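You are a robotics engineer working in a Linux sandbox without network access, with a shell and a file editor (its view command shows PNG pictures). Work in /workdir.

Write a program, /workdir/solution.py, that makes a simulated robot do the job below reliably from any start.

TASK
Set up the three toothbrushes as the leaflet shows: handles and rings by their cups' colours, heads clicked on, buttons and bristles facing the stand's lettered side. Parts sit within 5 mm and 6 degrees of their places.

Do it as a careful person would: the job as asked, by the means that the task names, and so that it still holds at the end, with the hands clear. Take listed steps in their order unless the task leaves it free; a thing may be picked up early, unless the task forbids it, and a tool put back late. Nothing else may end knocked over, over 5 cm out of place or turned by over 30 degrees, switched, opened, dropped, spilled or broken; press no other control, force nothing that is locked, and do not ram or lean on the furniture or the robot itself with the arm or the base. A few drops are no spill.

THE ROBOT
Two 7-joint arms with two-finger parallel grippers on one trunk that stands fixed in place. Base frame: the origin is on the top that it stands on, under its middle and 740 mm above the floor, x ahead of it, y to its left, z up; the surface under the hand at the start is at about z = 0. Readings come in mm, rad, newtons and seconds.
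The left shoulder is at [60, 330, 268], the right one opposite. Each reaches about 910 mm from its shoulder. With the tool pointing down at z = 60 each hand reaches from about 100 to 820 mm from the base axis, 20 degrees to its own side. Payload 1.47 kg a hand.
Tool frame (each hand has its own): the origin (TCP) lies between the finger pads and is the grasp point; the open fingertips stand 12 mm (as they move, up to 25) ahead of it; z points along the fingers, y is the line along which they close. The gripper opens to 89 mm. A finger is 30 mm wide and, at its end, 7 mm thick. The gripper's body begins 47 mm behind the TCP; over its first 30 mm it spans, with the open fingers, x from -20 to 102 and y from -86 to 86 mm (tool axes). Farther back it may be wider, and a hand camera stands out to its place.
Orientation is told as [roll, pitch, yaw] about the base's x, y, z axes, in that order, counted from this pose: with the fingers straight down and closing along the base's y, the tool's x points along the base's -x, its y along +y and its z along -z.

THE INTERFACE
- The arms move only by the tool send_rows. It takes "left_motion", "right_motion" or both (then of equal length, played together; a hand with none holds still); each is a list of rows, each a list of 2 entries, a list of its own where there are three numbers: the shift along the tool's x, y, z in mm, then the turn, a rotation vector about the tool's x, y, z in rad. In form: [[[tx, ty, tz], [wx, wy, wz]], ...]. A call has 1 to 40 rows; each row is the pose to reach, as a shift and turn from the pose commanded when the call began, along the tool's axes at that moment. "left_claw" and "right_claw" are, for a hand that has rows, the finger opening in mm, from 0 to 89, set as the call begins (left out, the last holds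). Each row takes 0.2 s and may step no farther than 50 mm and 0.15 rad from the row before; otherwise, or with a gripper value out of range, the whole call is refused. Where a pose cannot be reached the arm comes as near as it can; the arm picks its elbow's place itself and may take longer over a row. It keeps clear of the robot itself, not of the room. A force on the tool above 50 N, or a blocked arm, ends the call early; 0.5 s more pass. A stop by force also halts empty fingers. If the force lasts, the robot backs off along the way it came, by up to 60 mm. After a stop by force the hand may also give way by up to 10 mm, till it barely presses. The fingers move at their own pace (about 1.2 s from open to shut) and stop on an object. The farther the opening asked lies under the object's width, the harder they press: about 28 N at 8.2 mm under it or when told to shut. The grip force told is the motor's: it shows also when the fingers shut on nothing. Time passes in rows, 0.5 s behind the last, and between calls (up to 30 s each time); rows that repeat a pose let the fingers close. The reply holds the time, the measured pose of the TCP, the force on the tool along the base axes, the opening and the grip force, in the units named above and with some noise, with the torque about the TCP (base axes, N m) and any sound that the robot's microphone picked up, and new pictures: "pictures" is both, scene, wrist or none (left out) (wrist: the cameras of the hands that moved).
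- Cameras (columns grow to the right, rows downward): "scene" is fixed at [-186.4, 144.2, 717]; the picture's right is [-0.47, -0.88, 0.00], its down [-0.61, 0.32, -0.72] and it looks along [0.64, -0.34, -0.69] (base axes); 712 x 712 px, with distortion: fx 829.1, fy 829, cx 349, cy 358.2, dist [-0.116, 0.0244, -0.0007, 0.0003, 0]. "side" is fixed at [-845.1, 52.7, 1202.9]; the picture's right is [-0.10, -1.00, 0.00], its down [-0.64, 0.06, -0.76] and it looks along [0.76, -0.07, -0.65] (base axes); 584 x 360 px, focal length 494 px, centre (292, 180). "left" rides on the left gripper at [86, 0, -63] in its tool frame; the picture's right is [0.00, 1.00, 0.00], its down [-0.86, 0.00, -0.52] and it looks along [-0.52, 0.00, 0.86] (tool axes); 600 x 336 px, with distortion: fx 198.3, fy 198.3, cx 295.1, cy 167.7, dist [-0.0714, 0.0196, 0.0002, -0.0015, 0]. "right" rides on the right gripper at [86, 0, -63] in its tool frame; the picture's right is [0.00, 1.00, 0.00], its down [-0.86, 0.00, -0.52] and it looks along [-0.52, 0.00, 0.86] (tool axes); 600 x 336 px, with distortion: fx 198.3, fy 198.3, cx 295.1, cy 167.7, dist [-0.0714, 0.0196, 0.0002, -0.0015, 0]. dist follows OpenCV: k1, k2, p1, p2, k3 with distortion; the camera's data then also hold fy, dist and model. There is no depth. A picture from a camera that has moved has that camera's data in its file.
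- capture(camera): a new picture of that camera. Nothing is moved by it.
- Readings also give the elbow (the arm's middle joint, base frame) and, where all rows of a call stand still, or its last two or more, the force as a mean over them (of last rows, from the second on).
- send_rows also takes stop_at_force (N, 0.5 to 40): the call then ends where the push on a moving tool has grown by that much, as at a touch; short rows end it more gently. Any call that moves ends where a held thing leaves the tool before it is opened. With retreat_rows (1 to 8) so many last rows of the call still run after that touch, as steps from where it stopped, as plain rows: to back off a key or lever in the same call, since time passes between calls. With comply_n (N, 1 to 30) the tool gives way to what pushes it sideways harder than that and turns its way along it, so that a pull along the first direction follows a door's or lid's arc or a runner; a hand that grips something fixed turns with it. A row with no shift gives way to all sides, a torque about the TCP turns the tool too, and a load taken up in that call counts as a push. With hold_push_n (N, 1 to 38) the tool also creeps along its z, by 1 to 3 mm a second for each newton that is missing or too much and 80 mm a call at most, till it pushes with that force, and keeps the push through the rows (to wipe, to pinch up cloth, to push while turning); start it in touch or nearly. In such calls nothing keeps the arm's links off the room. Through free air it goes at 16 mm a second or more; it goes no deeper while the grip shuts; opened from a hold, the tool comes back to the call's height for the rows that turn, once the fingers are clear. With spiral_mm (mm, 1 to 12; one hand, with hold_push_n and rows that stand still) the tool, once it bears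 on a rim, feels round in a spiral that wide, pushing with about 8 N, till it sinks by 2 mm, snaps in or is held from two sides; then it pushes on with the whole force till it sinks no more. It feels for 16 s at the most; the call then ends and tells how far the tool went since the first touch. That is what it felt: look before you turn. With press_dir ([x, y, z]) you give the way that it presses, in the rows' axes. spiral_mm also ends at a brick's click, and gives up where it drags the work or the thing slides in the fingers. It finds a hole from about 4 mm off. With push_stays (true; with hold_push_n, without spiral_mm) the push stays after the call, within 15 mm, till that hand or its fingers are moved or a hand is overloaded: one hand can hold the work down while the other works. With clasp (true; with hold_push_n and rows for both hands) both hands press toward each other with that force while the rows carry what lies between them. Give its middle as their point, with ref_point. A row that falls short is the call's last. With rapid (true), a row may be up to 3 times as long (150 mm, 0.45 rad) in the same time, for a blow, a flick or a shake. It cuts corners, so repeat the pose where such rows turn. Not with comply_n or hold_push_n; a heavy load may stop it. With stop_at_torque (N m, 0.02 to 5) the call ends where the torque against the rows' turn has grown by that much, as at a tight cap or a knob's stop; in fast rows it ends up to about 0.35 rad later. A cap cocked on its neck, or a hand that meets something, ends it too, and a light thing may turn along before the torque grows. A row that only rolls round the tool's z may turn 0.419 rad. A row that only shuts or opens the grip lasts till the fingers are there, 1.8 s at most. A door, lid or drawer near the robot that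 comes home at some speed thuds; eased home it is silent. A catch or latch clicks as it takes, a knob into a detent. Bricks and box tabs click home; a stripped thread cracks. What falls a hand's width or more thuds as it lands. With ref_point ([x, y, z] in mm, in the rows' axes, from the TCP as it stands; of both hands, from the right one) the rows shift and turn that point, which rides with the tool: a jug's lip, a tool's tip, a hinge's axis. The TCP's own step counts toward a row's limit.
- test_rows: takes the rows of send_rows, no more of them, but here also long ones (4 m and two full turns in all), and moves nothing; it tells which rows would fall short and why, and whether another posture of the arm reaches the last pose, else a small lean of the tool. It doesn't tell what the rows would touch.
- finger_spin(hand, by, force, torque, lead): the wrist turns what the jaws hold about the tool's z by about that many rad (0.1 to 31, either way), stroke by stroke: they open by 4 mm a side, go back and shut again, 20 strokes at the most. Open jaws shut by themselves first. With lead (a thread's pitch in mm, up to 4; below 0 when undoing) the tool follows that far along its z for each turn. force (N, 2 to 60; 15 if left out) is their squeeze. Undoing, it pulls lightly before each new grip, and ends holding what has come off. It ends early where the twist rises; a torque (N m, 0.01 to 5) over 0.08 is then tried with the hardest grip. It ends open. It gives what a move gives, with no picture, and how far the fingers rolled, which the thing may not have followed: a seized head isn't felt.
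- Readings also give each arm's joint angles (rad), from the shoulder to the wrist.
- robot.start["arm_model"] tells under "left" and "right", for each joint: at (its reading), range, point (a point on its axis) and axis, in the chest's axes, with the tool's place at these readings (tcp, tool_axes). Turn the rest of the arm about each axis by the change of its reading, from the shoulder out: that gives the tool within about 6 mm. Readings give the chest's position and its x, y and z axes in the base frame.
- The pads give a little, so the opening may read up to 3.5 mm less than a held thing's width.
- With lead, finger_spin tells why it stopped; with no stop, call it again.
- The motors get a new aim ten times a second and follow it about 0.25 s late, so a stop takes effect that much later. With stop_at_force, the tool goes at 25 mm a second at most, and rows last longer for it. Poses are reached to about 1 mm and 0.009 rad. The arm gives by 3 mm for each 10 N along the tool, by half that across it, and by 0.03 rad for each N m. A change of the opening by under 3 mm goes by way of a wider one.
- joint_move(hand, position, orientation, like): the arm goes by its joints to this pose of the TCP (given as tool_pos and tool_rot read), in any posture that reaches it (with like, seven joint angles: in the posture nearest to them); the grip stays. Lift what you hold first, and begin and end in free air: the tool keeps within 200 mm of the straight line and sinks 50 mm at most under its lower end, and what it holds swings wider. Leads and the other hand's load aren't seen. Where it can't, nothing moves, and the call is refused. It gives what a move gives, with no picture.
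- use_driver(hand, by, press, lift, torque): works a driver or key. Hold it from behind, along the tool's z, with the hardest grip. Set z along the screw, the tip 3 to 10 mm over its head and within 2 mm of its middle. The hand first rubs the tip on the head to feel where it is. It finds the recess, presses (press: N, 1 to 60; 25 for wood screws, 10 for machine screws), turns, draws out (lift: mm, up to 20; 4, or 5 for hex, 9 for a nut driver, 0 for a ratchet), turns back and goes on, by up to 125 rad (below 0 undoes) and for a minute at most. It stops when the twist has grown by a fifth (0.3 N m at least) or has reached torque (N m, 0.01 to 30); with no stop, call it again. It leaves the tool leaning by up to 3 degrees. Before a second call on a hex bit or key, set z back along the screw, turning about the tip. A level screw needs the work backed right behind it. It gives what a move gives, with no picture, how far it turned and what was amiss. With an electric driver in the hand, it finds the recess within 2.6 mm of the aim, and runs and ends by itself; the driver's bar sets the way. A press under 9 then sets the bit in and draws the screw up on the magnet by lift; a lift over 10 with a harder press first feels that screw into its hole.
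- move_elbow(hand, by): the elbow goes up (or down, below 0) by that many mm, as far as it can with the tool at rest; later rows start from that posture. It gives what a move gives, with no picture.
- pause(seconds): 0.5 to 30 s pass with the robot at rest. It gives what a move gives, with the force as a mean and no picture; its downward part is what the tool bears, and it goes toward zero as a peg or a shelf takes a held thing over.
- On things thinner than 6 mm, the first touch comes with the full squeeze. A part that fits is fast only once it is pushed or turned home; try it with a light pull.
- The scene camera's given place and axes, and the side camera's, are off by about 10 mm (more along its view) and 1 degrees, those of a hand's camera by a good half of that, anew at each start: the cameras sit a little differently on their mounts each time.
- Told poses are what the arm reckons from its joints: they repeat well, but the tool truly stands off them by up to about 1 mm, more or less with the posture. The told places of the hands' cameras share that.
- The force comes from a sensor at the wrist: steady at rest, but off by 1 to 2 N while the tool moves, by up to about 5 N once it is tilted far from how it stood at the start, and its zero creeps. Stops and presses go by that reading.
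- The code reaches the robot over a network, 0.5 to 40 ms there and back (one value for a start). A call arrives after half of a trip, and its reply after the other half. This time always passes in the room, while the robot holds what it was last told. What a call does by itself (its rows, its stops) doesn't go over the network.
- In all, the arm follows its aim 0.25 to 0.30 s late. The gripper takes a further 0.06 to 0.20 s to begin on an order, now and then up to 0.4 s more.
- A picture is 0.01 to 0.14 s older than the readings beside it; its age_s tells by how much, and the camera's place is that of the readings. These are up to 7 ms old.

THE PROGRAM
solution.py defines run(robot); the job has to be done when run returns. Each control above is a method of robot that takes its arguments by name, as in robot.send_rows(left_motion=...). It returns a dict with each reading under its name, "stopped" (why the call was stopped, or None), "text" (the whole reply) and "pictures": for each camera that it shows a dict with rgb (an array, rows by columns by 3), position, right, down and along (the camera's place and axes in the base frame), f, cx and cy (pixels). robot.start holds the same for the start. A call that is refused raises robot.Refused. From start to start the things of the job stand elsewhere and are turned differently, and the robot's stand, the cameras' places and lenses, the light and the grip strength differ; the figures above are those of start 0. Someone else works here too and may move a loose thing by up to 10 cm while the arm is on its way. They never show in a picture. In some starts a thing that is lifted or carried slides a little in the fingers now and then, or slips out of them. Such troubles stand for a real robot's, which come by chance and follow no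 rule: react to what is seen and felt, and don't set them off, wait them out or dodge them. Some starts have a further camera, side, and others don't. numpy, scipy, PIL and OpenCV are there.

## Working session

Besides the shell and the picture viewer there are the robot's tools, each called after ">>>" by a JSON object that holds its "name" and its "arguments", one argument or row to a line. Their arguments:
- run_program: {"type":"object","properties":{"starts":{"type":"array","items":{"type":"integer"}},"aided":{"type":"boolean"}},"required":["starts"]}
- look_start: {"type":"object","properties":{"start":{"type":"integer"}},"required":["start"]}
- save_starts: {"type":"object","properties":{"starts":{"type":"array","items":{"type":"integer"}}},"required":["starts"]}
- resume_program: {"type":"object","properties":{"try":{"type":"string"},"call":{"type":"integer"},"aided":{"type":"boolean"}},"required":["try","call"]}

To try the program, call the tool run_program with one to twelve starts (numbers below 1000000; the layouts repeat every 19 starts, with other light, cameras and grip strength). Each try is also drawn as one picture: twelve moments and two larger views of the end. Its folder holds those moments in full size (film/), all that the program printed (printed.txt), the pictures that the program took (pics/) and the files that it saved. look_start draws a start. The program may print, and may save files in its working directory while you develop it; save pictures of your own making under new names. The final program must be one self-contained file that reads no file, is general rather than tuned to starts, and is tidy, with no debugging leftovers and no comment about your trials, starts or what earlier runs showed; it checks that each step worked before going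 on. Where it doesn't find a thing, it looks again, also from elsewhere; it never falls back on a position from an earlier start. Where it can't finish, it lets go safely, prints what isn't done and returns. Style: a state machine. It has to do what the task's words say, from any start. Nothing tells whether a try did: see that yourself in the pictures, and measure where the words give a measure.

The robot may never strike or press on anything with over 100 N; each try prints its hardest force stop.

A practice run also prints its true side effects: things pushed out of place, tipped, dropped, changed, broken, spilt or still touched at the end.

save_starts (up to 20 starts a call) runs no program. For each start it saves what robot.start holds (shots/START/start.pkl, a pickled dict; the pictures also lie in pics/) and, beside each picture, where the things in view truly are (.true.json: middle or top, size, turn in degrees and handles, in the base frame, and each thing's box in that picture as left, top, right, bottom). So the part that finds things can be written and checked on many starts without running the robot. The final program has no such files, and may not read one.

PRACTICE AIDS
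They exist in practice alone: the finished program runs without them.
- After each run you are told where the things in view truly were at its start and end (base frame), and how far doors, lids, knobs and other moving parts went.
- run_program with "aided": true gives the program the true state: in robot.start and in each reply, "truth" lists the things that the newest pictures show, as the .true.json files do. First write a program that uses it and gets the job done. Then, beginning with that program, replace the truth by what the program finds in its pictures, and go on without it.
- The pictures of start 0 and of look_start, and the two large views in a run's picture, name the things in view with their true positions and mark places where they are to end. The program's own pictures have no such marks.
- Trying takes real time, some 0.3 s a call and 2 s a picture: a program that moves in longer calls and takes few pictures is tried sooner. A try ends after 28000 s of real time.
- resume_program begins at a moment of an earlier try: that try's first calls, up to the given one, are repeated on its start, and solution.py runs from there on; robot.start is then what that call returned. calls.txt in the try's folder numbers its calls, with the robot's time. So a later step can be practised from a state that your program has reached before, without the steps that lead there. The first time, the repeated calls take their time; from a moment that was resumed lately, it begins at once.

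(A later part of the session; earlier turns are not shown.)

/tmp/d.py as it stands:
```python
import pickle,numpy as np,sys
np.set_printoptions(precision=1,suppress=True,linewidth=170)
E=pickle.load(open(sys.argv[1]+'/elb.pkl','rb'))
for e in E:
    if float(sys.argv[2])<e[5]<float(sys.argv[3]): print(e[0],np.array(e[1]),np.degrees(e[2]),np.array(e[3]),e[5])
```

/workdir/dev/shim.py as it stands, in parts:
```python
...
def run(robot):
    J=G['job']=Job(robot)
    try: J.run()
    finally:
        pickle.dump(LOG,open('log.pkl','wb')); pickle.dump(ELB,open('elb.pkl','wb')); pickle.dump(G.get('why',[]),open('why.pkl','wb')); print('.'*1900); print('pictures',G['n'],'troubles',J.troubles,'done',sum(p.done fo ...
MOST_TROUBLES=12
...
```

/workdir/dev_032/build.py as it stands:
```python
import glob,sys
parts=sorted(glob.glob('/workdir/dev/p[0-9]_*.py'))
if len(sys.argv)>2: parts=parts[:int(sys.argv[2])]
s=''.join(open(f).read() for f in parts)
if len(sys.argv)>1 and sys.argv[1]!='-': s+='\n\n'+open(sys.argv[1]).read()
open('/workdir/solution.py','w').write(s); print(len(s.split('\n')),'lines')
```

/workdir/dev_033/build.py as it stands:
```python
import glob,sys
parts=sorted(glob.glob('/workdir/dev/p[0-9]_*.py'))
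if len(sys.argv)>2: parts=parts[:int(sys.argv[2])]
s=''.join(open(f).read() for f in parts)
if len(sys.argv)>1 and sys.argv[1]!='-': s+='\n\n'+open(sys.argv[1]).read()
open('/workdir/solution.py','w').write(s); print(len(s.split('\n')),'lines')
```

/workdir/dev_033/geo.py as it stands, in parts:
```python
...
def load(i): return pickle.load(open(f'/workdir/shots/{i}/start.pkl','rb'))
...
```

>>> {"name": "run_program", "arguments": {
  "starts": [150,151,152,153,154,155,156,157,158,159,160,162],
  "aided": true
}}

```text
start 150: the program ran to its end; ended at 1334 s after 900 calls; force stops 0; side effects: none; picture: runs/035_start150/film.png
truly, at the start (base frame, mm): charging stand middle [247.0, -135.0, 17.0], turned 160.0 degrees; pink toothbrush handle middle [163.0, 113.0, 88.0], turned -15.0 degrees; pink ring middle [334.0, -297.0, 4.0], turned 153.0 degrees; yellow toothbrush handle middle [212.0, 64.0, 88.0], turned -70.0 degrees; yellow ring middle [208.0, -327.0, 4.0], turned 34.0 degrees; teal toothbrush handle middle [113.0, 163.0, 88.0], turned -35.0 degrees; teal ring middle [267.0, -332.0, 4.0], turned -46.0 degrees; brush head middle [486.0, -213.0, 52.0], turned -65.0 degrees; brush head middle [529.0, -256.0, 52.0], turned -30.0 degrees; brush head middle [572.0, -299.0, 52.0], turned -10.0 degrees; leaflet middle [615.0, -56.0, 133.0], turned -48.0 degrees
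truly, at the end (base frame, mm): charging stand middle [247.0, -135.0, 17.0], turned 160.0 degrees; pink toothbrush handle middle [316.0, -166.0, 91.0], turned 159.0 degrees; pink ring middle [315.0, -166.0, 150.0], turned -23.0 degrees; yellow toothbrush handle middle [244.0, -140.0, 91.0], turned 159.0 degrees; yellow ring middle [244.0, -141.0, 150.0], turned -63.0 degrees; teal toothbrush handle middle [173.0, -113.0, 91.0], turned 159.0 degrees; teal ring middle [173.0, -113.0, 150.0], turned 25.0 degrees; brush head middle [245.0, -139.0, 194.0], turned 160.0 degrees; brush head middle [316.0, -165.0, 194.0], turned 159.0 degrees; brush head middle [174.0, -112.0, 194.0], turned 161.0 degrees; leaflet middle [615.0, -56.0, 133.0], turned -48.0 degrees
yaw 1.3 tilt 0.2/0
    seated True right askew [0.8, -0.2] 1.0
[1325s/1815] inspect head for the yellow handle
    #106 yellow handle IN_CUP+ a=0.77 d=[-0.  -0.1  0. ] err [-1.   0.5  0.1] yaw 0.1 tilt 0.2/0
    #106 head for the yel ON_SHAFT a=0.92 d=[ 0.4 -0.4  0.9] err [-1.3  0.6  0.5] yaw 0.6 tilt 0.1/0
    #106 head for the yel ON_SHAFT+ a=0.96 d=[0.  0.  0.4] err [-1.4  0.6  0.9] yaw 0.8 tilt 0.2/0
    seated True right askew [-1.5, 0.2] 1.0
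[1328s/1819] finish head for the yellow handle
The three toothbrushes are set up.
............................................................................................................................................................................................................................................................................................................................................................................................................................................................................................................................................................................................................................................................................................................................................................................................................................................................................................................................................................................................................................................................................................................................................................................................................................................................................................................................................................................................................................................................................................................................................................................................................................................................................................................................................................................................................................................................................................................................................................................
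pictures 107 troubles 3 done 9 drops 2 tests 189 3 167 real 1824

start 151: the program ran to its end; ended at 1088 s after 734 calls; force stops 0; side effects: none; picture: runs/035_start151/film.png
truly, at the start (base frame, mm): charging stand middle [385.0, -90.0, 17.0], turned -132.0 degrees; pink toothbrush handle middle [445.0, 165.0, 88.0], turned -60.0 degrees; pink ring middle [268.0, -295.0, 4.0], turned -164.0 degrees; yellow toothbrush handle middle [445.0, 95.0, 88.0], turned -115.0 degrees; yellow ring middle [256.0, 102.0, 4.0], turned -172.0 degrees; teal toothbrush handle middle [445.0, 235.0, 88.0], turned -80.0 degrees; teal ring middle [211.0, -21.0, 4.0], turned -96.0 degrees; brush head middle [443.0, -294.0, 52.0], turned -110.0 degrees; brush head middle [443.0, -355.0, 52.0], turned -75.0 degrees; brush head middle [444.0, -416.0, 52.0], turned -55.0 degrees; leaflet middle [651.0, -262.0, 133.0], turned -93.0 degrees
truly, at the end (base frame, mm): charging stand middle [385.0, -90.0, 17.0], turned -132.0 degrees; pink toothbrush handle middle [441.0, -37.0, 91.0], turned -130.0 degrees; pink ring middle [442.0, -37.0, 150.0], turned -165.0 degrees; yellow toothbrush handle middle [390.0, -94.0, 91.0], turned -132.0 degrees; yellow ring middle [390.0, -94.0, 150.0], turned 151.0 degrees; teal toothbrush handle middle [339.0, -151.0, 91.0], turned -132.0 degrees; teal ring middle [339.0, -151.0, 150.0], turned -59.0 degrees; brush head middle [389.0, -93.0, 194.0], turned -132.0 degrees; brush head middle [338.0, -150.0, 194.0], turned -132.0 degrees; brush head middle [440.0, -36.0, 194.0], turned -132.0 degrees; leaflet middle [651.0, -262.0, 133.0], turned -93.0 degrees
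3 -0.1  0.9] yaw 0.6 tilt 0.2/0
    seated True right askew [2.7, 0.7] 1.0
[1078s/1491] inspect head for the yellow handle
    #90 yellow handle IN_CUP+ a=0.72 d=[-0.  -0.1  0. ] err [0.5 0.1 0.2] yaw -2.2 tilt 0.4/0
    #90 head for the yel ON_SHAFT a=0.86 d=[ 0.5 -0.1  0.8] err [0.8 0.2 0.5] yaw 0.1 tilt 0.0/0
    #90 head for the yel ON_SHAFT+ a=0.92 d=[0.1 0.  0.5] err [0.9 0.  1. ] yaw 0.2 tilt 0.3/0
    seated True right askew [-2.3, 0.1] 1.0
[1082s/1495] finish head for the yellow handle
The three toothbrushes are set up.
.........................................................................................................................................................................................................................................................................................................................................................................................................................................................................................................................................................................................................................................................................................................................................................................................................................................................................................................................................................................................................................................................................................................................................................................................................................................................................................................................................................................................................................................................................................................................................................................................................................................................................................................................................................................................................................................................................................................................................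...................................
pictures 91 troubles 5 done 9 drops 3 tests 162 6 130 real 1500

start 152: the program ran to its end; ended at 1024 s after 686 calls; force stops 0; side effects: none; picture: runs/035_start152/film.png
truly, at the start (base frame, mm): charging stand middle [430.0, -117.0, 17.0], turned -99.0 degrees; pink toothbrush handle middle [269.0, 78.0, 88.0], turned -15.0 degrees; pink ring middle [511.0, -245.0, 4.0], turned -56.0 degrees; yellow toothbrush handle middle [318.0, 28.0, 88.0], turned -70.0 degrees; yellow ring middle [228.0, -176.0, 4.0], turned -40.0 degrees; teal toothbrush handle middle [219.0, 127.0, 88.0], turned -35.0 degrees; teal ring middle [257.0, -235.0, 4.0], turned -79.0 degrees; brush head middle [592.0, -248.0, 52.0], turned -65.0 degrees; brush head middle [636.0, -291.0, 52.0], turned -30.0 degrees; brush head middle [678.0, -334.0, 52.0], turned -10.0 degrees; leaflet middle [642.0, 26.0, 133.0], turned -45.0 degrees
truly, at the end (base frame, mm): charging stand middle [430.0, -117.0, 17.0], turned -99.0 degrees; pink toothbrush handle middle [448.0, -44.0, 91.0], turned -98.0 degrees; pink ring middle [449.0, -44.0, 150.0], turned -124.0 degrees; yellow toothbrush handle middle [437.0, -118.0, 91.0], turned -99.0 degrees; yellow ring middle [437.0, -118.0, 150.0], turned -154.0 degrees; teal toothbrush handle middle [425.0, -193.0, 91.0], turned -99.0 degrees; teal ring middle [372.0, -212.0, 9.0], turned 98.0 degrees; brush head middle [447.0, -43.0, 194.0], turned -99.0 degrees; brush head middle [435.0, -118.0, 194.0], turned -99.0 degrees; brush head middle [678.0, -334.0, 52.0], turned -10.0 degrees
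t 0.1/0
    seated True right askew [2.1, -0.4] 1.0
[1009s/1361] inspect head for the yellow handle
    #79 yellow handle IN_CUP+ a=0.78 d=[ 0.1 -0.   0. ] err [-1.1  0.4  0.2] yaw -1.8 tilt 0.3/0
    #79 head for the yel ON_SHAFT a=0.94 d=[ 0.4 -0.   0.4] err [-0.3  0.8  0.1] yaw -0.2 tilt 0.0/0
    #79 head for the yel ON_SHAFT+ a=0.97 d=[0.1 0.  0.1] err [-0.1  0.7  0.2] yaw 0.4 tilt 0.2/0
    seated True right askew [-1.5, 0.6] 1.0
[1012s/1365] finish head for the yellow handle
Not done: teal ring, head for the teal handle.
..........................................................................................................................................................................................................................................................................................................................................................................................................................................................................................................................................................................................................................................................................................................................................................................................................................................................................................................................................................................................................................................................................................................................................................................................................................................................................................................................................................................................................................................................................................................................................................................................................................................................................................................................................................................................................................................................................................................................................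..................................
pictures 80 troubles 10 done 7 drops 2 tests 143 1 113 real 1375

start 153: the program ran to its end; ended at 1349 s after 857 calls; force stops 0; side effects: none; picture: runs/035_start153/film.png
truly, at the start (base frame, mm): charging stand middle [407.0, -133.0, 17.0], turned -80.0 degrees; pink toothbrush handle middle [445.0, 165.0, 88.0], turned -60.0 degrees; pink ring middle [305.0, -241.0, 4.0], turned 166.0 degrees; yellow toothbrush handle middle [445.0, 95.0, 88.0], turned -115.0 degrees; yellow ring middle [361.0, 84.0, 4.0], turned 60.0 degrees; teal toothbrush handle middle [445.0, 235.0, 88.0], turned -80.0 degrees; teal ring middle [266.0, -74.0, 4.0], turned 54.0 degrees; brush head middle [443.0, -294.0, 52.0], turned -110.0 degrees; brush head middle [443.0, -355.0, 52.0], turned -75.0 degrees; brush head middle [444.0, -416.0, 52.0], turned -55.0 degrees; leaflet middle [619.0, -85.0, 133.0], turned -90.0 degrees
truly, at the end (base frame, mm): charging stand middle [407.0, -133.0, 17.0], turned -80.0 degrees; pink toothbrush handle middle [399.0, -56.0, 91.0], turned -80.0 degrees; pink ring middle [400.0, -56.0, 150.0], turned 102.0 degrees; yellow toothbrush handle middle [413.0, -132.0, 91.0], turned -79.0 degrees; yellow ring middle [413.0, -132.0, 150.0], turned -69.0 degrees; teal toothbrush handle middle [427.0, -207.0, 91.0], turned -79.0 degrees; teal ring middle [386.0, -157.0, 12.0], turned -100.0 degrees; brush head middle [411.0, -132.0, 194.0], turned -79.0 degrees; brush head middle [443.0, -355.0, 52.0], turned -75.0 degrees; brush head middle [398.0, -56.0, 194.0], turned -81.0 degrees
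2/0
    seated True right askew [1.7, -0.7] 1.0
[1333s/1807] inspect head for the yellow handle
    #105 yellow handle IN_CUP+ a=0.76 d=[-0.   0.2  0. ] err [0.6 0.7 0.2] yaw -0.2 tilt 0.2/0
    #105 head for the yel ON_SHAFT a=1.00 d=[ 0.4 -0.7  0.6] err [ 1.4 -0.4  0.3] yaw -0.9 tilt 0.0/0
    #105 head for the yel ON_SHAFT+ a=0.95 d=[ 0.1 -0.1 -0.1] err [ 1.4 -0.4  0.2] yaw -0.1 tilt 0.1/0
    seated True right askew [0.7, 0.8] 1.0
[1336s/1812] finish head for the yellow handle
Not done: teal ring, head for the teal handle.
...........................................................................................................................................................................................................................................................................................................................................................................................................................................................................................................................................................................................................................................................................................................................................................................................................................................................................................................................................................................................................................................................................................................................................................................................................................................................................................................................................................................................................................................................................................................................................................................................................................................................................................................................................................................................................................................................................................................................................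.................................
pictures 106 troubles 10 done 7 drops 3 tests 180 1 157 real 1826

start 154: the program ran to its end; ended at 828 s after 565 calls; force stops 0; side effects: none; picture: runs/035_start154/film.png
truly, at the start (base frame, mm): charging stand middle [375.0, -178.0, 17.0], turned 109.0 degrees; pink toothbrush handle middle [269.0, 78.0, 88.0], turned -15.0 degrees; pink ring middle [451.0, -356.0, 4.0], turned 159.0 degrees; yellow toothbrush handle middle [318.0, 28.0, 88.0], turned -70.0 degrees; yellow ring middle [202.0, -184.0, 4.0], turned -162.0 degrees; teal toothbrush handle middle [219.0, 127.0, 88.0], turned -35.0 degrees; teal ring middle [317.0, -313.0, 4.0], turned 131.0 degrees; brush head middle [592.0, -248.0, 52.0], turned -65.0 degrees; brush head middle [636.0, -291.0, 52.0], turned -30.0 degrees; brush head middle [678.0, -334.0, 52.0], turned -10.0 degrees; leaflet middle [622.0, -42.0, 133.0], turned -41.0 degrees
truly, at the end (base frame, mm): charging stand middle [375.0, -178.0, 17.0], turned 109.0 degrees; pink toothbrush handle middle [395.0, -252.0, 91.0], turned 111.0 degrees; pink ring middle [395.0, -253.0, 150.0], turned 29.0 degrees; yellow toothbrush handle middle [370.0, -180.0, 91.0], turned 109.0 degrees; yellow ring middle [370.0, -180.0, 150.0], turned -113.0 degrees; teal toothbrush handle middle [345.0, -109.0, 91.0], turned 110.0 degrees; teal ring middle [344.0, -109.0, 150.0], turned 38.0 degrees; brush head middle [397.0, -252.0, 194.0], turned 109.0 degrees; brush head middle [346.0, -108.0, 194.0], turned 109.0 degrees; brush head middle [372.0, -180.0, 194.0], turned 109.0 degrees
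5] yaw -0.1 tilt 0.3/0
    seated True right askew [1.8, -0.8] 1.0
[821s/1199] inspect head for the yellow handle
    #73 yellow handle IN_CUP+ a=0.77 d=[-0.  0. -0.] err [ 0.1  0.4 -0. ] yaw -1.5 tilt 0.1/0
    #73 head for the yel ON_SHAFT a=0.86 d=[-0.3 -0.2  1. ] err [-0.9  0.3  0.4] yaw 0.8 tilt 0.1/0
    #73 head for the yel ON_SHAFT+ a=0.94 d=[-0.1 -0.   0.3] err [-1.1  0.3  0.7] yaw -0.2 tilt 0.2/0
    seated True right askew [-2.2, -0.9] 1.0
[824s/1204] finish head for the yellow handle
The three toothbrushes are set up.
........................................................................................................................................................................................................................................................................................................................................................................................................................................................................................................................................................................................................................................................................................................................................................................................................................................................................................................................................................................................................................................................................................................................................................................................................................................................................................................................................................................................................................................................................................................................................................................................................................................................................................................................................................................................................................................................................................................................................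....................................
pictures 74 troubles 3 done 9 drops 3 tests 122 1 99 real 1207

start 155: the program ran to its end; ended at 804 s after 550 calls; force stops 0; side effects: none; picture: runs/035_start155/film.png
truly, at the start (base frame, mm): charging stand middle [414.0, -88.0, 17.0], turned -98.0 degrees; pink toothbrush handle middle [445.0, 165.0, 88.0], turned -60.0 degrees; pink ring middle [293.0, -169.0, 4.0], turned -138.0 degrees; yellow toothbrush handle middle [445.0, 95.0, 88.0], turned -115.0 degrees; yellow ring middle [304.0, 93.0, 4.0], turned -102.0 degrees; teal toothbrush handle middle [445.0, 235.0, 88.0], turned -80.0 degrees; teal ring middle [228.0, -68.0, 4.0], turned -14.0 degrees; brush head middle [443.0, -294.0, 52.0], turned -110.0 degrees; brush head middle [443.0, -355.0, 52.0], turned -75.0 degrees; brush head middle [444.0, -416.0, 52.0], turned -55.0 degrees; leaflet middle [640.0, -225.0, 133.0], turned -83.0 degrees
truly, at the end (base frame, mm): charging stand middle [414.0, -88.0, 17.0], turned -98.0 degrees; pink toothbrush handle middle [432.0, -14.0, 91.0], turned -98.0 degrees; pink ring middle [432.0, -13.0, 150.0], turned -115.0 degrees; yellow toothbrush handle middle [420.0, -90.0, 91.0], turned -99.0 degrees; yellow ring middle [420.0, -90.0, 150.0], turned -103.0 degrees; teal toothbrush handle middle [410.0, -164.0, 91.0], turned -98.0 degrees; teal ring middle [410.0, -164.0, 150.0], turned 99.0 degrees; brush head middle [419.0, -90.0, 194.0], turned -97.0 degrees; brush head middle [430.0, -13.0, 194.0], turned -96.0 degrees; brush head middle [409.0, -164.0, 194.0], turned -98.0 degrees; leaflet middle [640.0, -225.0, 133.0], turned -83.0 degrees
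-0.3] yaw -0.3 tilt 0.3/0
    seated True right askew [1.7, 1.8] 1.0
[789s/1158] inspect head for the yellow handle
    #72 yellow handle IN_CUP+ a=0.74 d=[0.1 0.1 0. ] err [-0.1  1.7  0. ] yaw 1.2 tilt 0.3/0
    #72 head for the yel ON_SHAFT a=0.92 d=[ 0.7 -0.5  0.7] err [-0.6  1.2  0.2] yaw -0.9 tilt 0.0/0
    #72 head for the yel ON_SHAFT+ a=0.90 d=[ 0.2 -0.1 -0.1] err [-0.3  1.1  0.1] yaw -0.2 tilt 0.2/0
    seated True right askew [0.0, 0.7] 1.0
[792s/1163] finish head for the yellow handle
The three toothbrushes are set up.
........................................................................................................................................................................................................................................................................................................................................................................................................................................................................................................................................................................................................................................................................................................................................................................................................................................................................................................................................................................................................................................................................................................................................................................................................................................................................................................................................................................................................................................................................................................................................................................................................................................................................................................................................................................................................................................................................................................................................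....................................
pictures 73 troubles 3 done 9 drops 2 tests 124 0 96 real 1174

start 156: the program ran to its end; ended at 1168 s after 764 calls; force stops 0; side effects: none; picture: runs/035_start156/film.png
truly, at the start (base frame, mm): charging stand middle [424.0, 255.0, 17.0], turned -151.0 degrees; pink toothbrush handle middle [445.0, 465.0, 88.0], turned -60.0 degrees; pink ring middle [245.0, 181.0, 4.0], turned -178.0 degrees; yellow toothbrush handle middle [445.0, 395.0, 88.0], turned -115.0 degrees; yellow ring middle [294.0, 392.0, 4.0], turned -30.0 degrees; teal toothbrush handle middle [445.0, 535.0, 88.0], turned -80.0 degrees; teal ring middle [168.0, 267.0, 4.0], turned -50.0 degrees; brush head middle [443.0, 6.0, 52.0], turned -110.0 degrees; brush head middle [443.0, -55.0, 52.0], turned -75.0 degrees; brush head middle [444.0, -116.0, 52.0], turned -55.0 degrees; leaflet middle [655.0, 114.0, 133.0], turned -90.0 degrees
truly, at the end (base frame, mm): charging stand middle [424.0, 255.0, 17.0], turned -151.0 degrees; pink toothbrush handle middle [494.0, 287.0, 91.0], turned -149.0 degrees; pink ring middle [494.0, 286.0, 150.0], turned -179.0 degrees; yellow toothbrush handle middle [426.0, 249.0, 91.0], turned -151.0 degrees; yellow ring middle [426.0, 249.0, 150.0], turned 20.0 degrees; teal toothbrush handle middle [360.0, 212.0, 91.0], turned -151.0 degrees; teal ring middle [360.0, 212.0, 150.0], turned 63.0 degrees; brush head middle [426.0, 250.0, 194.0], turned -150.0 degrees; brush head middle [360.0, 214.0, 194.0], turned -151.0 degrees; brush head middle [493.0, 288.0, 194.0], turned -151.0 degrees
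4  0.6] yaw 0.4 tilt 0.4/0
    seated True left askew [1.6, 0.3] 1.0
[1159s/1558] inspect head for the yellow handle
    #90 yellow handle IN_CUP+ a=0.76 d=[-0. -0.  0.] err [0.  0.5 0.2] yaw 0.9 tilt 0.3/0
    #90 head for the yel ON_SHAFT a=0.92 d=[ 0.2 -0.3  0.6] err [-0.4  0.5  0.3] yaw -0.9 tilt 0.1/0
    #90 head for the yel ON_SHAFT+ a=0.96 d=[ 0.  -0.1  0.3] err [-0.3  0.3  0.6] yaw -1.1 tilt 0.3/0
    seated True left askew [0.8, -0.2] 1.0
[1162s/1564] finish head for the yellow handle
The three toothbrushes are set up.
.........................................................................................................................................................................................................................................................................................................................................................................................................................................................................................................................................................................................................................................................................................................................................................................................................................................................................................................................................................................................................................................................................................................................................................................................................................................................................................................................................................................................................................................................................................................................................................................................................................................................................................................................................................................................................................................................................................................................................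...................................
pictures 91 troubles 3 done 9 drops 2 tests 151 1 127 real 1568

start 157: the program ran to its end; ended at 1095 s after 800 calls; force stops 0; side effects: none; picture: runs/035_start157/film.png
truly, at the start (base frame, mm): charging stand middle [286.0, -102.0, 17.0], turned 17.0 degrees; pink toothbrush handle middle [127.0, 148.0, 88.0], turned -15.0 degrees; pink ring middle [206.0, -258.0, 4.0], turned -79.0 degrees; yellow toothbrush handle middle [177.0, 99.0, 88.0], turned -70.0 degrees; yellow ring middle [213.0, 35.0, 4.0], turned -40.0 degrees; teal toothbrush handle middle [78.0, 198.0, 88.0], turned -35.0 degrees; teal ring middle [130.0, -168.0, 4.0], turned 131.0 degrees; brush head middle [451.0, -178.0, 52.0], turned -65.0 degrees; brush head middle [494.0, -221.0, 52.0], turned -30.0 degrees; brush head middle [537.0, -263.0, 52.0], turned -10.0 degrees; leaflet middle [522.0, 35.0, 133.0], turned -38.0 degrees
truly, at the end (base frame, mm): charging stand middle [286.0, -102.0, 17.0], turned 17.0 degrees; pink toothbrush handle middle [211.0, -118.0, 91.0], turned 17.0 degrees; pink ring middle [211.0, -118.0, 150.0], turned 103.0 degrees; yellow toothbrush handle middle [285.0, -96.0, 91.0], turned 17.0 degrees; yellow ring middle [252.0, -76.0, 12.0], turned 92.0 degrees; teal toothbrush handle middle [357.0, -75.0, 91.0], turned 16.0 degrees; teal ring middle [358.0, -75.0, 150.0], turned 115.0 degrees; brush head middle [450.0, -181.0, 52.0], turned -56.0 degrees; brush head middle [212.0, -119.0, 194.0], turned 17.0 degrees; brush head middle [358.0, -77.0, 194.0], turned 18.0 degrees; leaflet middle [522.0, 35.0, 133.0], turned -38.0 degrees
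.3 tilt 0.3/0
    seated True right askew [-1.4, 0.8] 1.0
[1084s/1513] inspect head for the pink handle
    #88 pink handle IN_CUP+ a=0.76 d=[-0.  0.  0.] err [-0.3 -1.3  0.1] yaw -0.9 tilt 0.4/0
    #88 head for the pin ON_SHAFT a=0.92 d=[0.7 0.4 1.1] err [-0.7 -1.1  0.8] yaw 0.3 tilt 0.1/0
    #88 head for the pin ON_SHAFT+ a=0.95 d=[ 0.1 -0.1  0.5] err [-0.7 -1.2  1.2] yaw 0.3 tilt 0.2/0
    seated True right askew [-1.3, 0.0] 1.0
[1089s/1520] finish head for the pink handle
Not done: yellow ring, head for the yellow handle.
..........................................................................................................................................................................................................................................................................................................................................................................................................................................................................................................................................................................................................................................................................................................................................................................................................................................................................................................................................................................................................................................................................................................................................................................................................................................................................................................................................................................................................................................................................................................................................................................................................................................................................................................................................................................................................................................................................................................................................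..................................
pictures 89 troubles 9 done 7 drops 2 tests 170 20 139 real 1525

start 158: the program ran to its end; ended at 436 s after 309 calls; force stops 0; side effects: tb yellow is still touched; picture: runs/035_start158/film.png
truly, at the start (base frame, mm): charging stand middle [331.0, -74.0, 17.0], turned -74.0 degrees; pink toothbrush handle middle [163.0, 113.0, 88.0], turned -15.0 degrees; pink ring middle [234.0, -151.0, 4.0], turned -110.0 degrees; yellow toothbrush handle middle [212.0, 64.0, 88.0], turned -70.0 degrees; yellow ring middle [120.0, -207.0, 4.0], turned 0.0 degrees; teal toothbrush handle middle [113.0, 163.0, 88.0], turned -35.0 degrees; teal ring middle [243.0, -211.0, 4.0], turned 102.0 degrees; brush head middle [486.0, -213.0, 52.0], turned -65.0 degrees; brush head middle [529.0, -256.0, 52.0], turned -30.0 degrees; brush head middle [572.0, -299.0, 52.0], turned -10.0 degrees; leaflet middle [540.0, 43.0, 133.0], turned -43.0 degrees
truly, at the end (base frame, mm): charging stand middle [331.0, -74.0, 17.0], turned -74.0 degrees; pink toothbrush handle middle [163.0, 113.0, 88.0], turned -15.0 degrees; pink ring middle [234.0, -151.0, 4.0], turned -110.0 degrees; yellow toothbrush handle middle [284.0, -280.0, 244.0], turned -107.0 degrees; yellow ring middle [120.0, -207.0, 4.0], turned 0.0 degrees; teal toothbrush handle middle [113.0, 163.0, 88.0], turned -35.0 degrees; teal ring middle [243.0, -211.0, 4.0], turned 102.0 degrees; brush head middle [486.0, -213.0, 52.0], turned -65.0 degrees; brush head middle [529.0, -256.0, 52.0], turned -30.0 degrees; brush head middle [572.0, -299.0, 52.0], turned -10.0 degrees
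llow handle): there is no way to its place
[392s/706] recover yellow handle
[392s/710] place yellow handle
place (yellow handle): there is no way to its place
[392s/712] finish yellow handle
      ! 435.8 left hand out of reach, approached as far as the arm can: row 2 (row 2: joint 1 at its end (1 is at the shoulder); short
finish: the left hand fell short of its aim
Not done: yellow handle, pink handle, teal handle, yellow ring, pink ring, teal ring, head for the yellow handle, head for the pink handle, head for the teal handle.
........................................................................................................................................................................................................................................................................................................................................................................................................................................................................................................................................................................................................................................................................................................................................................................................................................................................................................................................................................................................................................................................................................................................................................................................................................................................................................................................................................................................................................................................................................................................................................................................................................................................................................................................................................................................................................................................................................................................................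....................................
pictures 27 troubles 16 done 0 drops 0 tests 70 22 72 real 714

start 159: the program ran to its end; ended at 1008 s after 679 calls; force stops 0; side effects: none; picture: runs/035_start159/film.png
truly, at the start (base frame, mm): charging stand middle [408.0, -119.0, 17.0], turned 104.0 degrees; pink toothbrush handle middle [269.0, 78.0, 88.0], turned -15.0 degrees; pink ring middle [527.0, -245.0, 4.0], turned 104.0 degrees; yellow toothbrush handle middle [318.0, 28.0, 88.0], turned -70.0 degrees; yellow ring middle [260.0, -155.0, 4.0], turned 125.0 degrees; teal toothbrush handle middle [219.0, 127.0, 88.0], turned -35.0 degrees; teal ring middle [342.0, -274.0, 4.0], turned -29.0 degrees; brush head middle [592.0, -248.0, 52.0], turned -65.0 degrees; brush head middle [636.0, -291.0, 52.0], turned -30.0 degrees; brush head middle [678.0, -334.0, 52.0], turned -10.0 degrees; leaflet middle [574.0, 33.0, 133.0], turned -43.0 degrees
truly, at the end (base frame, mm): charging stand middle [408.0, -119.0, 17.0], turned 104.0 degrees; pink toothbrush handle middle [420.0, -195.0, 91.0], turned 106.0 degrees; pink ring middle [420.0, -195.0, 150.0], turned 66.0 degrees; yellow toothbrush handle middle [402.0, -121.0, 91.0], turned 104.0 degrees; yellow ring middle [402.0, -121.0, 150.0], turned 97.0 degrees; teal toothbrush handle middle [383.0, -46.0, 91.0], turned 104.0 degrees; teal ring middle [385.0, -88.0, 12.0], turned 127.0 degrees; brush head middle [422.0, -195.0, 194.0], turned 104.0 degrees; brush head middle [636.0, -291.0, 52.0], turned -30.0 degrees; brush head middle [404.0, -120.0, 194.0], turned 104.0 degrees; leaflet middle [574.0, 33.0, 133.0], turned -43.0 degrees
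lt 0.1/0
    seated True right askew [1.9, -0.5] 1.0
[1001s/1376] inspect head for the yellow handle
    #85 yellow handle IN_CUP+ a=0.78 d=[ 0. -0. -0.] err [ 0.4  0.2 -0.1] yaw -0.9 tilt 0.2/0
    #85 head for the yel ON_SHAFT a=0.92 d=[-0.4 -0.4  1.2] err [-0.7 -0.6  0.6] yaw 0.2 tilt 0.1/0
    #85 head for the yel ON_SHAFT+ a=0.94 d=[-0.  -0.   0.1] err [-0.6 -0.6  0.7] yaw 0.3 tilt 0.1/0
    seated True right askew [-1.1, 0.2] 1.0
[1004s/1380] finish head for the yellow handle
Not done: teal ring, head for the teal handle.
..........................................................................................................................................................................................................................................................................................................................................................................................................................................................................................................................................................................................................................................................................................................................................................................................................................................................................................................................................................................................................................................................................................................................................................................................................................................................................................................................................................................................................................................................................................................................................................................................................................................................................................................................................................................................................................................................................................................................................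..................................
pictures 86 troubles 10 done 7 drops 1 tests 147 0 113 real 1384

start 160: the program ran to its end; ended at 1120 s after 731 calls; force stops 0; side effects: none; picture: runs/035_start160/film.png
truly, at the start (base frame, mm): charging stand middle [345.0, 186.0, 17.0], turned -179.0 degrees; pink toothbrush handle middle [395.0, 415.0, 88.0], turned -60.0 degrees; pink ring middle [207.0, 81.0, 4.0], turned 34.0 degrees; yellow toothbrush handle middle [395.0, 345.0, 88.0], turned -115.0 degrees; yellow ring middle [235.0, 339.0, 4.0], turned 31.0 degrees; teal toothbrush handle middle [395.0, 485.0, 88.0], turned -80.0 degrees; teal ring middle [151.0, 182.0, 4.0], turned 45.0 degrees; brush head middle [393.0, -44.0, 52.0], turned -110.0 degrees; brush head middle [393.0, -105.0, 52.0], turned -75.0 degrees; brush head middle [394.0, -166.0, 52.0], turned -55.0 degrees; leaflet middle [590.0, -25.0, 133.0], turned -90.0 degrees
truly, at the end (base frame, mm): charging stand middle [345.0, 185.0, 17.0], turned -179.0 degrees; pink toothbrush handle middle [421.0, 180.0, 91.0], turned -178.0 degrees; pink ring middle [421.0, 180.0, 150.0], turned 65.0 degrees; yellow toothbrush handle middle [345.0, 179.0, 91.0], turned -179.0 degrees; yellow ring middle [344.0, 178.0, 150.0], turned -8.0 degrees; teal toothbrush handle middle [269.0, 178.0, 91.0], turned -179.0 degrees; teal ring middle [269.0, 178.0, 150.0], turned -64.0 degrees; brush head middle [345.0, 180.0, 194.0], turned -179.0 degrees; brush head middle [269.0, 179.0, 194.0], turned -179.0 degrees; brush head middle [421.0, 182.0, 194.0], turned -179.0 degrees
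6] yaw 0.9 tilt 0.2/0
    seated True left askew [1.9, 0.6] 1.0
[1113s/1518] inspect head for the yellow handle
    #89 yellow handle IN_CUP+ a=0.77 d=[-0.  -0.1  0. ] err [-0.8 -0.3  0.2] yaw -0.4 tilt 0.1/0
    #89 head for the yel ON_SHAFT a=0.92 d=[ 0.6 -0.4  0.4] err [-0.3 -0.5  0.1] yaw 0.4 tilt 0.1/0
    #89 head for the yel ON_SHAFT+ a=0.96 d=[ 0.  -0.1  0. ] err [-0.3 -0.8  0.1] yaw 1.3 tilt 0.2/0
    seated True left askew [-0.7, 0.9] 1.0
[1116s/1523] finish head for the yellow handle
The three toothbrushes are set up.
.........................................................................................................................................................................................................................................................................................................................................................................................................................................................................................................................................................................................................................................................................................................................................................................................................................................................................................................................................................................................................................................................................................................................................................................................................................................................................................................................................................................................................................................................................................................................................................................................................................................................................................................................................................................................................................................................................................................................................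...................................
pictures 90 troubles 3 done 9 drops 3 tests 150 5 133 real 1527

start 162: the program ran to its end; ended at 1329 s after 909 calls; force stops 0; side effects: none; picture: runs/035_start162/film.png
truly, at the start (base frame, mm): charging stand middle [333.0, -100.0, 17.0], turned -60.0 degrees; pink toothbrush handle middle [163.0, 113.0, 88.0], turned -15.0 degrees; pink ring middle [399.0, -298.0, 4.0], turned -14.0 degrees; yellow toothbrush handle middle [212.0, 64.0, 88.0], turned -70.0 degrees; yellow ring middle [217.0, -149.0, 4.0], turned 109.0 degrees; teal toothbrush handle middle [113.0, 163.0, 88.0], turned -35.0 degrees; teal ring middle [231.0, -289.0, 4.0], turned -174.0 degrees; brush head middle [486.0, -213.0, 52.0], turned -65.0 degrees; brush head middle [529.0, -256.0, 52.0], turned -30.0 degrees; brush head middle [572.0, -299.0, 52.0], turned -10.0 degrees; leaflet middle [475.0, 48.0, 133.0], turned -41.0 degrees
truly, at the end (base frame, mm): charging stand middle [334.0, -100.0, 17.0], turned -60.0 degrees; pink toothbrush handle middle [301.0, -31.0, 91.0], turned -61.0 degrees; pink ring middle [301.0, -30.0, 150.0], turned -88.0 degrees; yellow toothbrush handle middle [339.0, -97.0, 91.0], turned -62.0 degrees; yellow ring middle [340.0, -97.0, 150.0], turned -24.0 degrees; teal toothbrush handle middle [377.0, -161.0, 91.0], turned -60.0 degrees; teal ring middle [377.0, -161.0, 150.0], turned 134.0 degrees; brush head middle [338.0, -98.0, 194.0], turned -59.0 degrees; brush head middle [376.0, -162.0, 194.0], turned -60.0 degrees; brush head middle [373.0, -101.0, 48.0], turned -144.0 degrees; leaflet middle [475.0, 48.0, 133.0], turned -41.0 degrees
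 0.3 tilt 0.3/0
    seated True left askew [-1.6, -0.3] 1.0
[1316s/1760] inspect head for the yellow handle
    #111 yellow handle IN_CUP+ a=0.81 d=[-0.1  0.1  0. ] err [-0.3  1.3  0.2] yaw 1.5 tilt 0.3/0
    #111 head for the yel ON_SHAFT a=0.92 d=[ 0.7 -0.3  0.4] err [0.3 0.7 0.1] yaw -0.6 tilt 0.1/0
    #111 head for the yel ON_SHAFT+ a=0.95 d=[ 0.2  0.1 -0.1] err [ 0.5  0.9 -0. ] yaw -0.2 tilt 0.0/0
    seated True left askew [-0.9, 0.4] 1.0
[1319s/1764] finish head for the yellow handle
Not done: head for the pink handle.
...........................................................................................................................................................................................................................................................................................................................................................................................................................................................................................................................................................................................................................................................................................................................................................................................................................................................................................................................................................................................................................................................................................................................................................................................................................................................................................................................................................................................................................................................................................................................................................................................................................................................................................................................................................................................................................................................................................................................................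.................................
pictures 112 troubles 14 done 8 drops 3 tests 194 0 155 real 1774
```

```bash
cd /workdir; sed -i "s/print('.'\*1900)/print('.'*2400)/" dev/shim.py; python3 dev/build.py -; grep -v '^\.\.\.\.' runs/035_start158/printed.txt | cut -c1-150 | sed -n 7,34p; python3 /tmp/d.py runs/035_start158 100 400 | tail -22; python3 - <<'EOF'
import pickle,collections,re
W=pickle.load(open('/workdir/runs/035_start158/why.pkl','rb'))
for k,n in collections.Counter((w[0],round(w[1]),re.sub(r'row [\d, ]+\(','(',w[2])[26:110]) for w in W).most_common(8): print(n,k)
EOF
```

```text
1997 lines
[96s/268] search teal handle
    find [14, 15, 16] [ 34.8 213.3  13.8] err [-78.2  50.3 -74.2] yaw 94.6 tilt 89.2/0
[140s/313] locate yellow handle
    #17 yellow handle STANDING a=0.98 d=[-1.2  2.3  0. ] err [-1.5  0.6  0. ] yaw 25.0 tilt 1.1/0
    #17 yellow handle STANDING+ a=1.00 d=[-0.2  1.   0. ] err [-1.3  1.   0.1] yaw 4.8 tilt 1.6/0
[147s/323] pick yellow handle
    hover left ([-20.0, 0.0], 130.0)  roll 1.95 unreachable 0
    #18 yellow handle STANDING a=1.00 d=[-0.1 -1.2  0. ] err [-1.4  0.2  0.1] yaw 4.8 tilt 1.4/0
    #18 yellow handle STANDING+ a=1.00 d=[ 0.9 -0.  -0. ] err [-0.9  0.2  0.1] yaw 1.9 tilt 1.2/0
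[161s/344] carry yellow handle
    FORCED DROP yellow handle [212.   63.8 180. ]
carry (yellow handle): dropped on purpose
[165s/349] recover yellow handle
[174s/359] search yellow handle
    find [19, 20, 21] [237.3 131.4  14.8] err [-1.7  0.4  2.8] yaw -2.4 tilt 92.2/91
[198s/398] locate yellow handle
    #22 yellow handle LYING x1 a=0.91 at [237.7 131.7  14.1] err [-1.3  0.7  2.1] yaw -2.1 tilt 91.3/91
    #23 yellow handle LYING x2 a=0.95 at [238.  131.1  14. ] err [-1.   0.1  2. ] yaw -2.5 tilt 90.7/91
[235s/445] pick yellow handle
    hover left ([20.0, 30.0], 124.0) down roll -0.06 unreachable 0
    #24 yellow handle LYING x3 a=0.87 at [253.4 106.5  14.9] err [ 14.4 -24.5   2.9] yaw 178.0 tilt 86.5/91
[267s/486] locate yellow handle
[267s/486] pick yellow handle
    hover left ([20.0, -42.0], 124.0) down roll 3.07 unreachable 0
    #25 yellow handle LYING x3 a=0.90 at [253.2 106.6  14.6] err [ 14.2 -24.4   2.6] yaw 177.8 tilt 86.5/91
pick (yellow handle): the fingers met something on the way down
[294s/519] recover yellow handle
[301s/525] locate yellow handle
left [281.2  67.2 300. ] [  0.   15.1 141.6] [-71.9 404.7 524. ] 330.0
left [280.7  66.8 199.5] [  0.   15.  141.8] [-56.2 392.1 535.1] 332.1
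left [280.5  66.7  98.1] [  0.   15.  141.8] [  5.1 343.1 560.1] 334.1
left [280.7  66.5  97.8] [  0.   15.1 141.8] [  5.1 343.1 560.1] 335.1
left [280.8  66.2  96.7] [  0.1  15.1 141.8] [  6.1 341.  560.9] 337.0
left [280.4  65.9  32.7] [  0.   15.1 141.7] [ 85.9 292.9 562. ] 340.2
left [281.   65.1  33. ] [  0.1  15.1 141.7] [ 85.9 292.9 562. ] 342.6
left [280.3  65.8  47.2] [  0.1  15.  141.8] [ 59.9 301.  564.1] 343.8
left [281.1  66.  263. ] [  0.1  15.  141.6] [-74.  397.  525.1] 346.1
left [287.8  30.1 289.5] [  0.3  23.  135. ] [-67.8 402.  527. ] 347.3
left [298.  -23.3 288.9] [  0.   35.9 124.8] [-10.  425.1 541. ] 349.5
left [309.3 -77.4 289.5] [  0.6  48.1 115.3] [ 48.  404.2 555.9] 350.7
left [ 320.5 -130.8  289. ] [  0.3  60.7 104.9] [165.  390.9 539.9] 352.1
left [ 330.8 -184.6  289.2] [ 1.4 72.9 96.1] [228.9 331.  513. ] 355.0
left [ 336.8 -234.   290. ] [-2.3 83.2 83. ] [314.9 319.9 420.9] 357.6
left [ 336.6 -220.4  290.5] [ 3.7 81.6 91.5] [298.9 324.  446.2] 358.4
left [ 334.  -202.   289.5] [ 2.1 77.4 93.2] [269.2 330.  480. ] 359.4
left [ 330.9 -184.2  289.7] [ 1.3 73.1 96. ] [232.9 334.8 509.8] 360.4
left [ 330.3 -230.   336. ] [ 1.2 73.1 95.9] [233. 322. 510.] 367.2
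left [ 265.7 -230.3  339.3] [ 1.1 73.1 95.8] [174.  302.9 541.9] 375.5
left [ 331.1 -230.5  342.7] [ 1.1 73.2 95.8] [233.2 325.1 510. ] 383.6
left [ 283.8 -275.9  344.6] [ 1.1 73.1 95.6] [236.1 292.  505.1] 391.7
10 ('left', 392, ': (row 13: joint 1 at its end (1 is at the shoulder); short by 19.0 mm and 0.052 rad')
1 ('left', 367, ': (row 15: joint 1, 2, 5 at its end (1 is at the shoulder); short by 2.0 mm and 0.10')
1 ('left', 367, ': (row 9: joint 1 at its end (1 is at the shoulder); short by 5.0 mm and 0.035 rad; ')
1 ('left', 367, ': (row 9: joint 1 at its end (1 is at the shoulder); short by 4.0 mm and 0.035 rad; ')
1 ('left', 367, ': (row 3: joint 1 at its end (1 is at the shoulder); short by 24.0 mm and 0.07 rad; ')
1 ('left', 376, ': (row 13: joint 1 at its end (1 is at the shoulder); short by 5.0 mm and 0.017 rad;')
1 ('left', 376, ': (row 5: joint 1 at its end (1 is at the shoulder); short by 28.0 mm and 0.0 rad; a')
1 ('left', 376, ': (row 5: joint 1 at its end (1 is at the shoulder); short by 25.0 mm and 0.0 rad; a')
```

```bash
cd /workdir; python3 - <<'EOF'
import pickle,numpy as np,glob
np.set_printoptions(precision=2,suppress=True,linewidth=200)
S=pickle.load(open('shots/6/start.pkl','rb'))
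for n in('left','right'): print(n,np.array(S['arm_model'][n]['range']).tolist())
E=[e for e in pickle.load(open('runs/035_start158/elb.pkl','rb')) if e[0]=='left']
last=-99
for e in E:
    if e[5]-last>25 or 343<e[5]<362: last=e[5]; print(round(e[5]),np.round(e[1]),np.array(e[4]))
R=np.array(S['arm_model']['left']['range'])
print('closest to limits per run (J1..J6)')
for d in sorted(glob.glob('runs/035_start*')):
    E=pickle.load(open(d+'/elb.pkl','rb')); o=[]
    for n in('left','right'):
        Q=np.array([e[4] for e in E if e[0]==n]); R=np.array(S['arm_model'][n]['range']); o.append(np.minimum(Q-R[:,0],R[:,1]-Q).min(0)[:6].round(1).tolist())
    print(d[-3:],*o)
EOF
```

```text
left [[-3.05433, 3.05433], [-2.02458, 2.05949], [-3.05433, 3.05433], [-0.05236, 3.15905], [-3.05433, 3.05433], [-1.65806, 3.10669], [-3.05433, 3.05433]]
right [[-3.05433, 3.05433], [-2.02458, 2.05949], [-3.05433, 3.05433], [-0.05236, 3.15905], [-3.05433, 3.05433], [-1.65806, 3.10669], [-3.05433, 3.05433]]
2 [462. -10. 335.] [ 0.5   0.17  0.23  1.53 -0.04  1.44 -1.97]
35 [394.   6. 334.] [ 0.7  -0.05  0.07  1.79  0.01  1.4   1.14]
77 [343.  87. 300.] [ 0.89 -0.36 -0.15  2.19 -0.06  1.31 -1.9 ]
127 [336. -72. 260.] [ 1.23  0.04 -0.27  1.9   0.01  1.2   2.  ]
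152 [212.  64. 201.] [ 1.16 -0.55 -0.1   2.62 -0.06  1.06 -1.95]
178 [268.  82. 260.] [ 1.08 -0.53 -0.17  2.43 -0.09  1.24 -1.92]
204 [261.  93. 260.] [ 0.6  -0.59  0.19  2.48  0.17  1.25  1.62]
230 [238. 132. 300.] [ 1.15 -0.54 -0.29  2.28 -0.04  1.62 -2.71]
256 [398. 135. 300.] [ 0.24 -0.31  0.25  2.14  0.07  1.3   1.93]
282 [323.  93. 300.] [ 0.9  -0.28 -0.38  2.12  0.31  1.51 -2.11]
308 [329.  97. 301.] [ 0.42 -0.61  0.06  2.46  0.46  1.13 -1.27]
334 [280.  67.  98.] [ 0.58 -0.35  0.38  2.89  0.17  0.33  0.13]
344 [280.  66.  47.] [ 0.38 -0.12  0.53  2.91 -0.04  0.08  0.29]
346 [281.  66. 263.] [ 0.57 -0.69  0.29  2.59  0.18  0.97  0.06]
347 [288.  30. 290.] [ 0.61 -0.69  0.29  2.57  0.2   0.84 -0.02]
350 [298. -23. 289.] [ 0.95 -0.58  0.03  2.66  0.01  0.44  0.01]
351 [309. -77. 290.] [ 1.26 -0.42 -0.23  2.67  0.16  0.05 -0.28]
352 [ 320. -131.  289.] [ 2.21 -0.46 -1.14  2.61  0.15 -0.29 -0.6 ]
355 [ 331. -185.  289.] [ 2.85 -0.52 -1.97  2.37 -0.83 -0.56  0.05]
358 [ 337. -234.  290.] [ 2.99 -0.95 -2.    2.11 -1.1  -0.51 -0.04]
358 [ 337. -220.  290.] [ 2.96 -0.84 -2.01  2.19 -0.99 -0.56 -0.07]
359 [ 334. -202.  290.] [ 2.91 -0.69 -2.    2.29 -0.88 -0.57 -0.05]
360 [ 331. -184.  290.] [ 2.83 -0.54 -1.94  2.38 -0.8  -0.55  0.  ]
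392 [ 284. -276.  345.] [ 3.06 -0.61 -1.71  2.22  0.07 -0.41 -0.68]
436 [ 283. -274.  334.] [ 3.06 -0.67 -1.66  2.23  0.21 -0.42 -0.86]
closest to limits per run (J1..J6)
150 [0.9, 1.5, 1.7, 0.4, 1.3, 1.6] [1.4, 0.7, 1.8, 0.2, 1.7, 1.3]
151 [2.1, 1.0, 2.0, 0.3, 1.9, 1.3] [1.6, 0.9, 1.8, 0.3, 1.5, 1.0]
152 [1.6, 1.1, 2.2, 0.5, 2.3, 1.4] [1.9, 0.9, 1.9, 0.3, 2.3, 1.4]
153 [1.8, 1.0, 2.3, 0.6, 2.6, 1.5] [1.3, 1.0, 2.0, 0.3, 1.7, 1.4]
154 [2.0, 1.3, 2.1, 0.6, 2.6, 1.7] [1.8, 0.9, 2.2, 0.2, 2.6, 1.4]
155 [2.1, 1.0, 2.1, 0.4, 2.0, 1.5] [1.9, 1.1, 2.4, 0.3, 2.5, 1.4]
156 [0.1, 0.8, -0.0, 0.2, 1.6, 1.3] [1.8, 1.0, 2.3, 0.6, 2.0, 1.1]
157 [1.6, 1.1, 2.4, 0.3, 2.4, 1.2] [-0.0, 0.4, 0.0, 0.2, 1.7, 0.4]
158 [-0.0, 1.1, 1.0, 0.3, 2.0, 1.1] [2.0, 1.5, 2.0, 0.6, 2.6, 1.6]
159 [1.0, 1.1, 2.1, 0.5, 2.6, 1.1] [1.7, 1.2, 1.8, 0.2, 2.5, 1.4]
160 [1.2, 0.6, 2.1, 0.2, 1.5, 1.1] [1.9, 1.0, 2.4, 0.6, 2.7, 1.5]
162 [1.6, 1.2, 2.1, 0.4, 2.3, 1.6] [1.3, 0.8, 1.7, 0.3, 2.6, 1.3]
```

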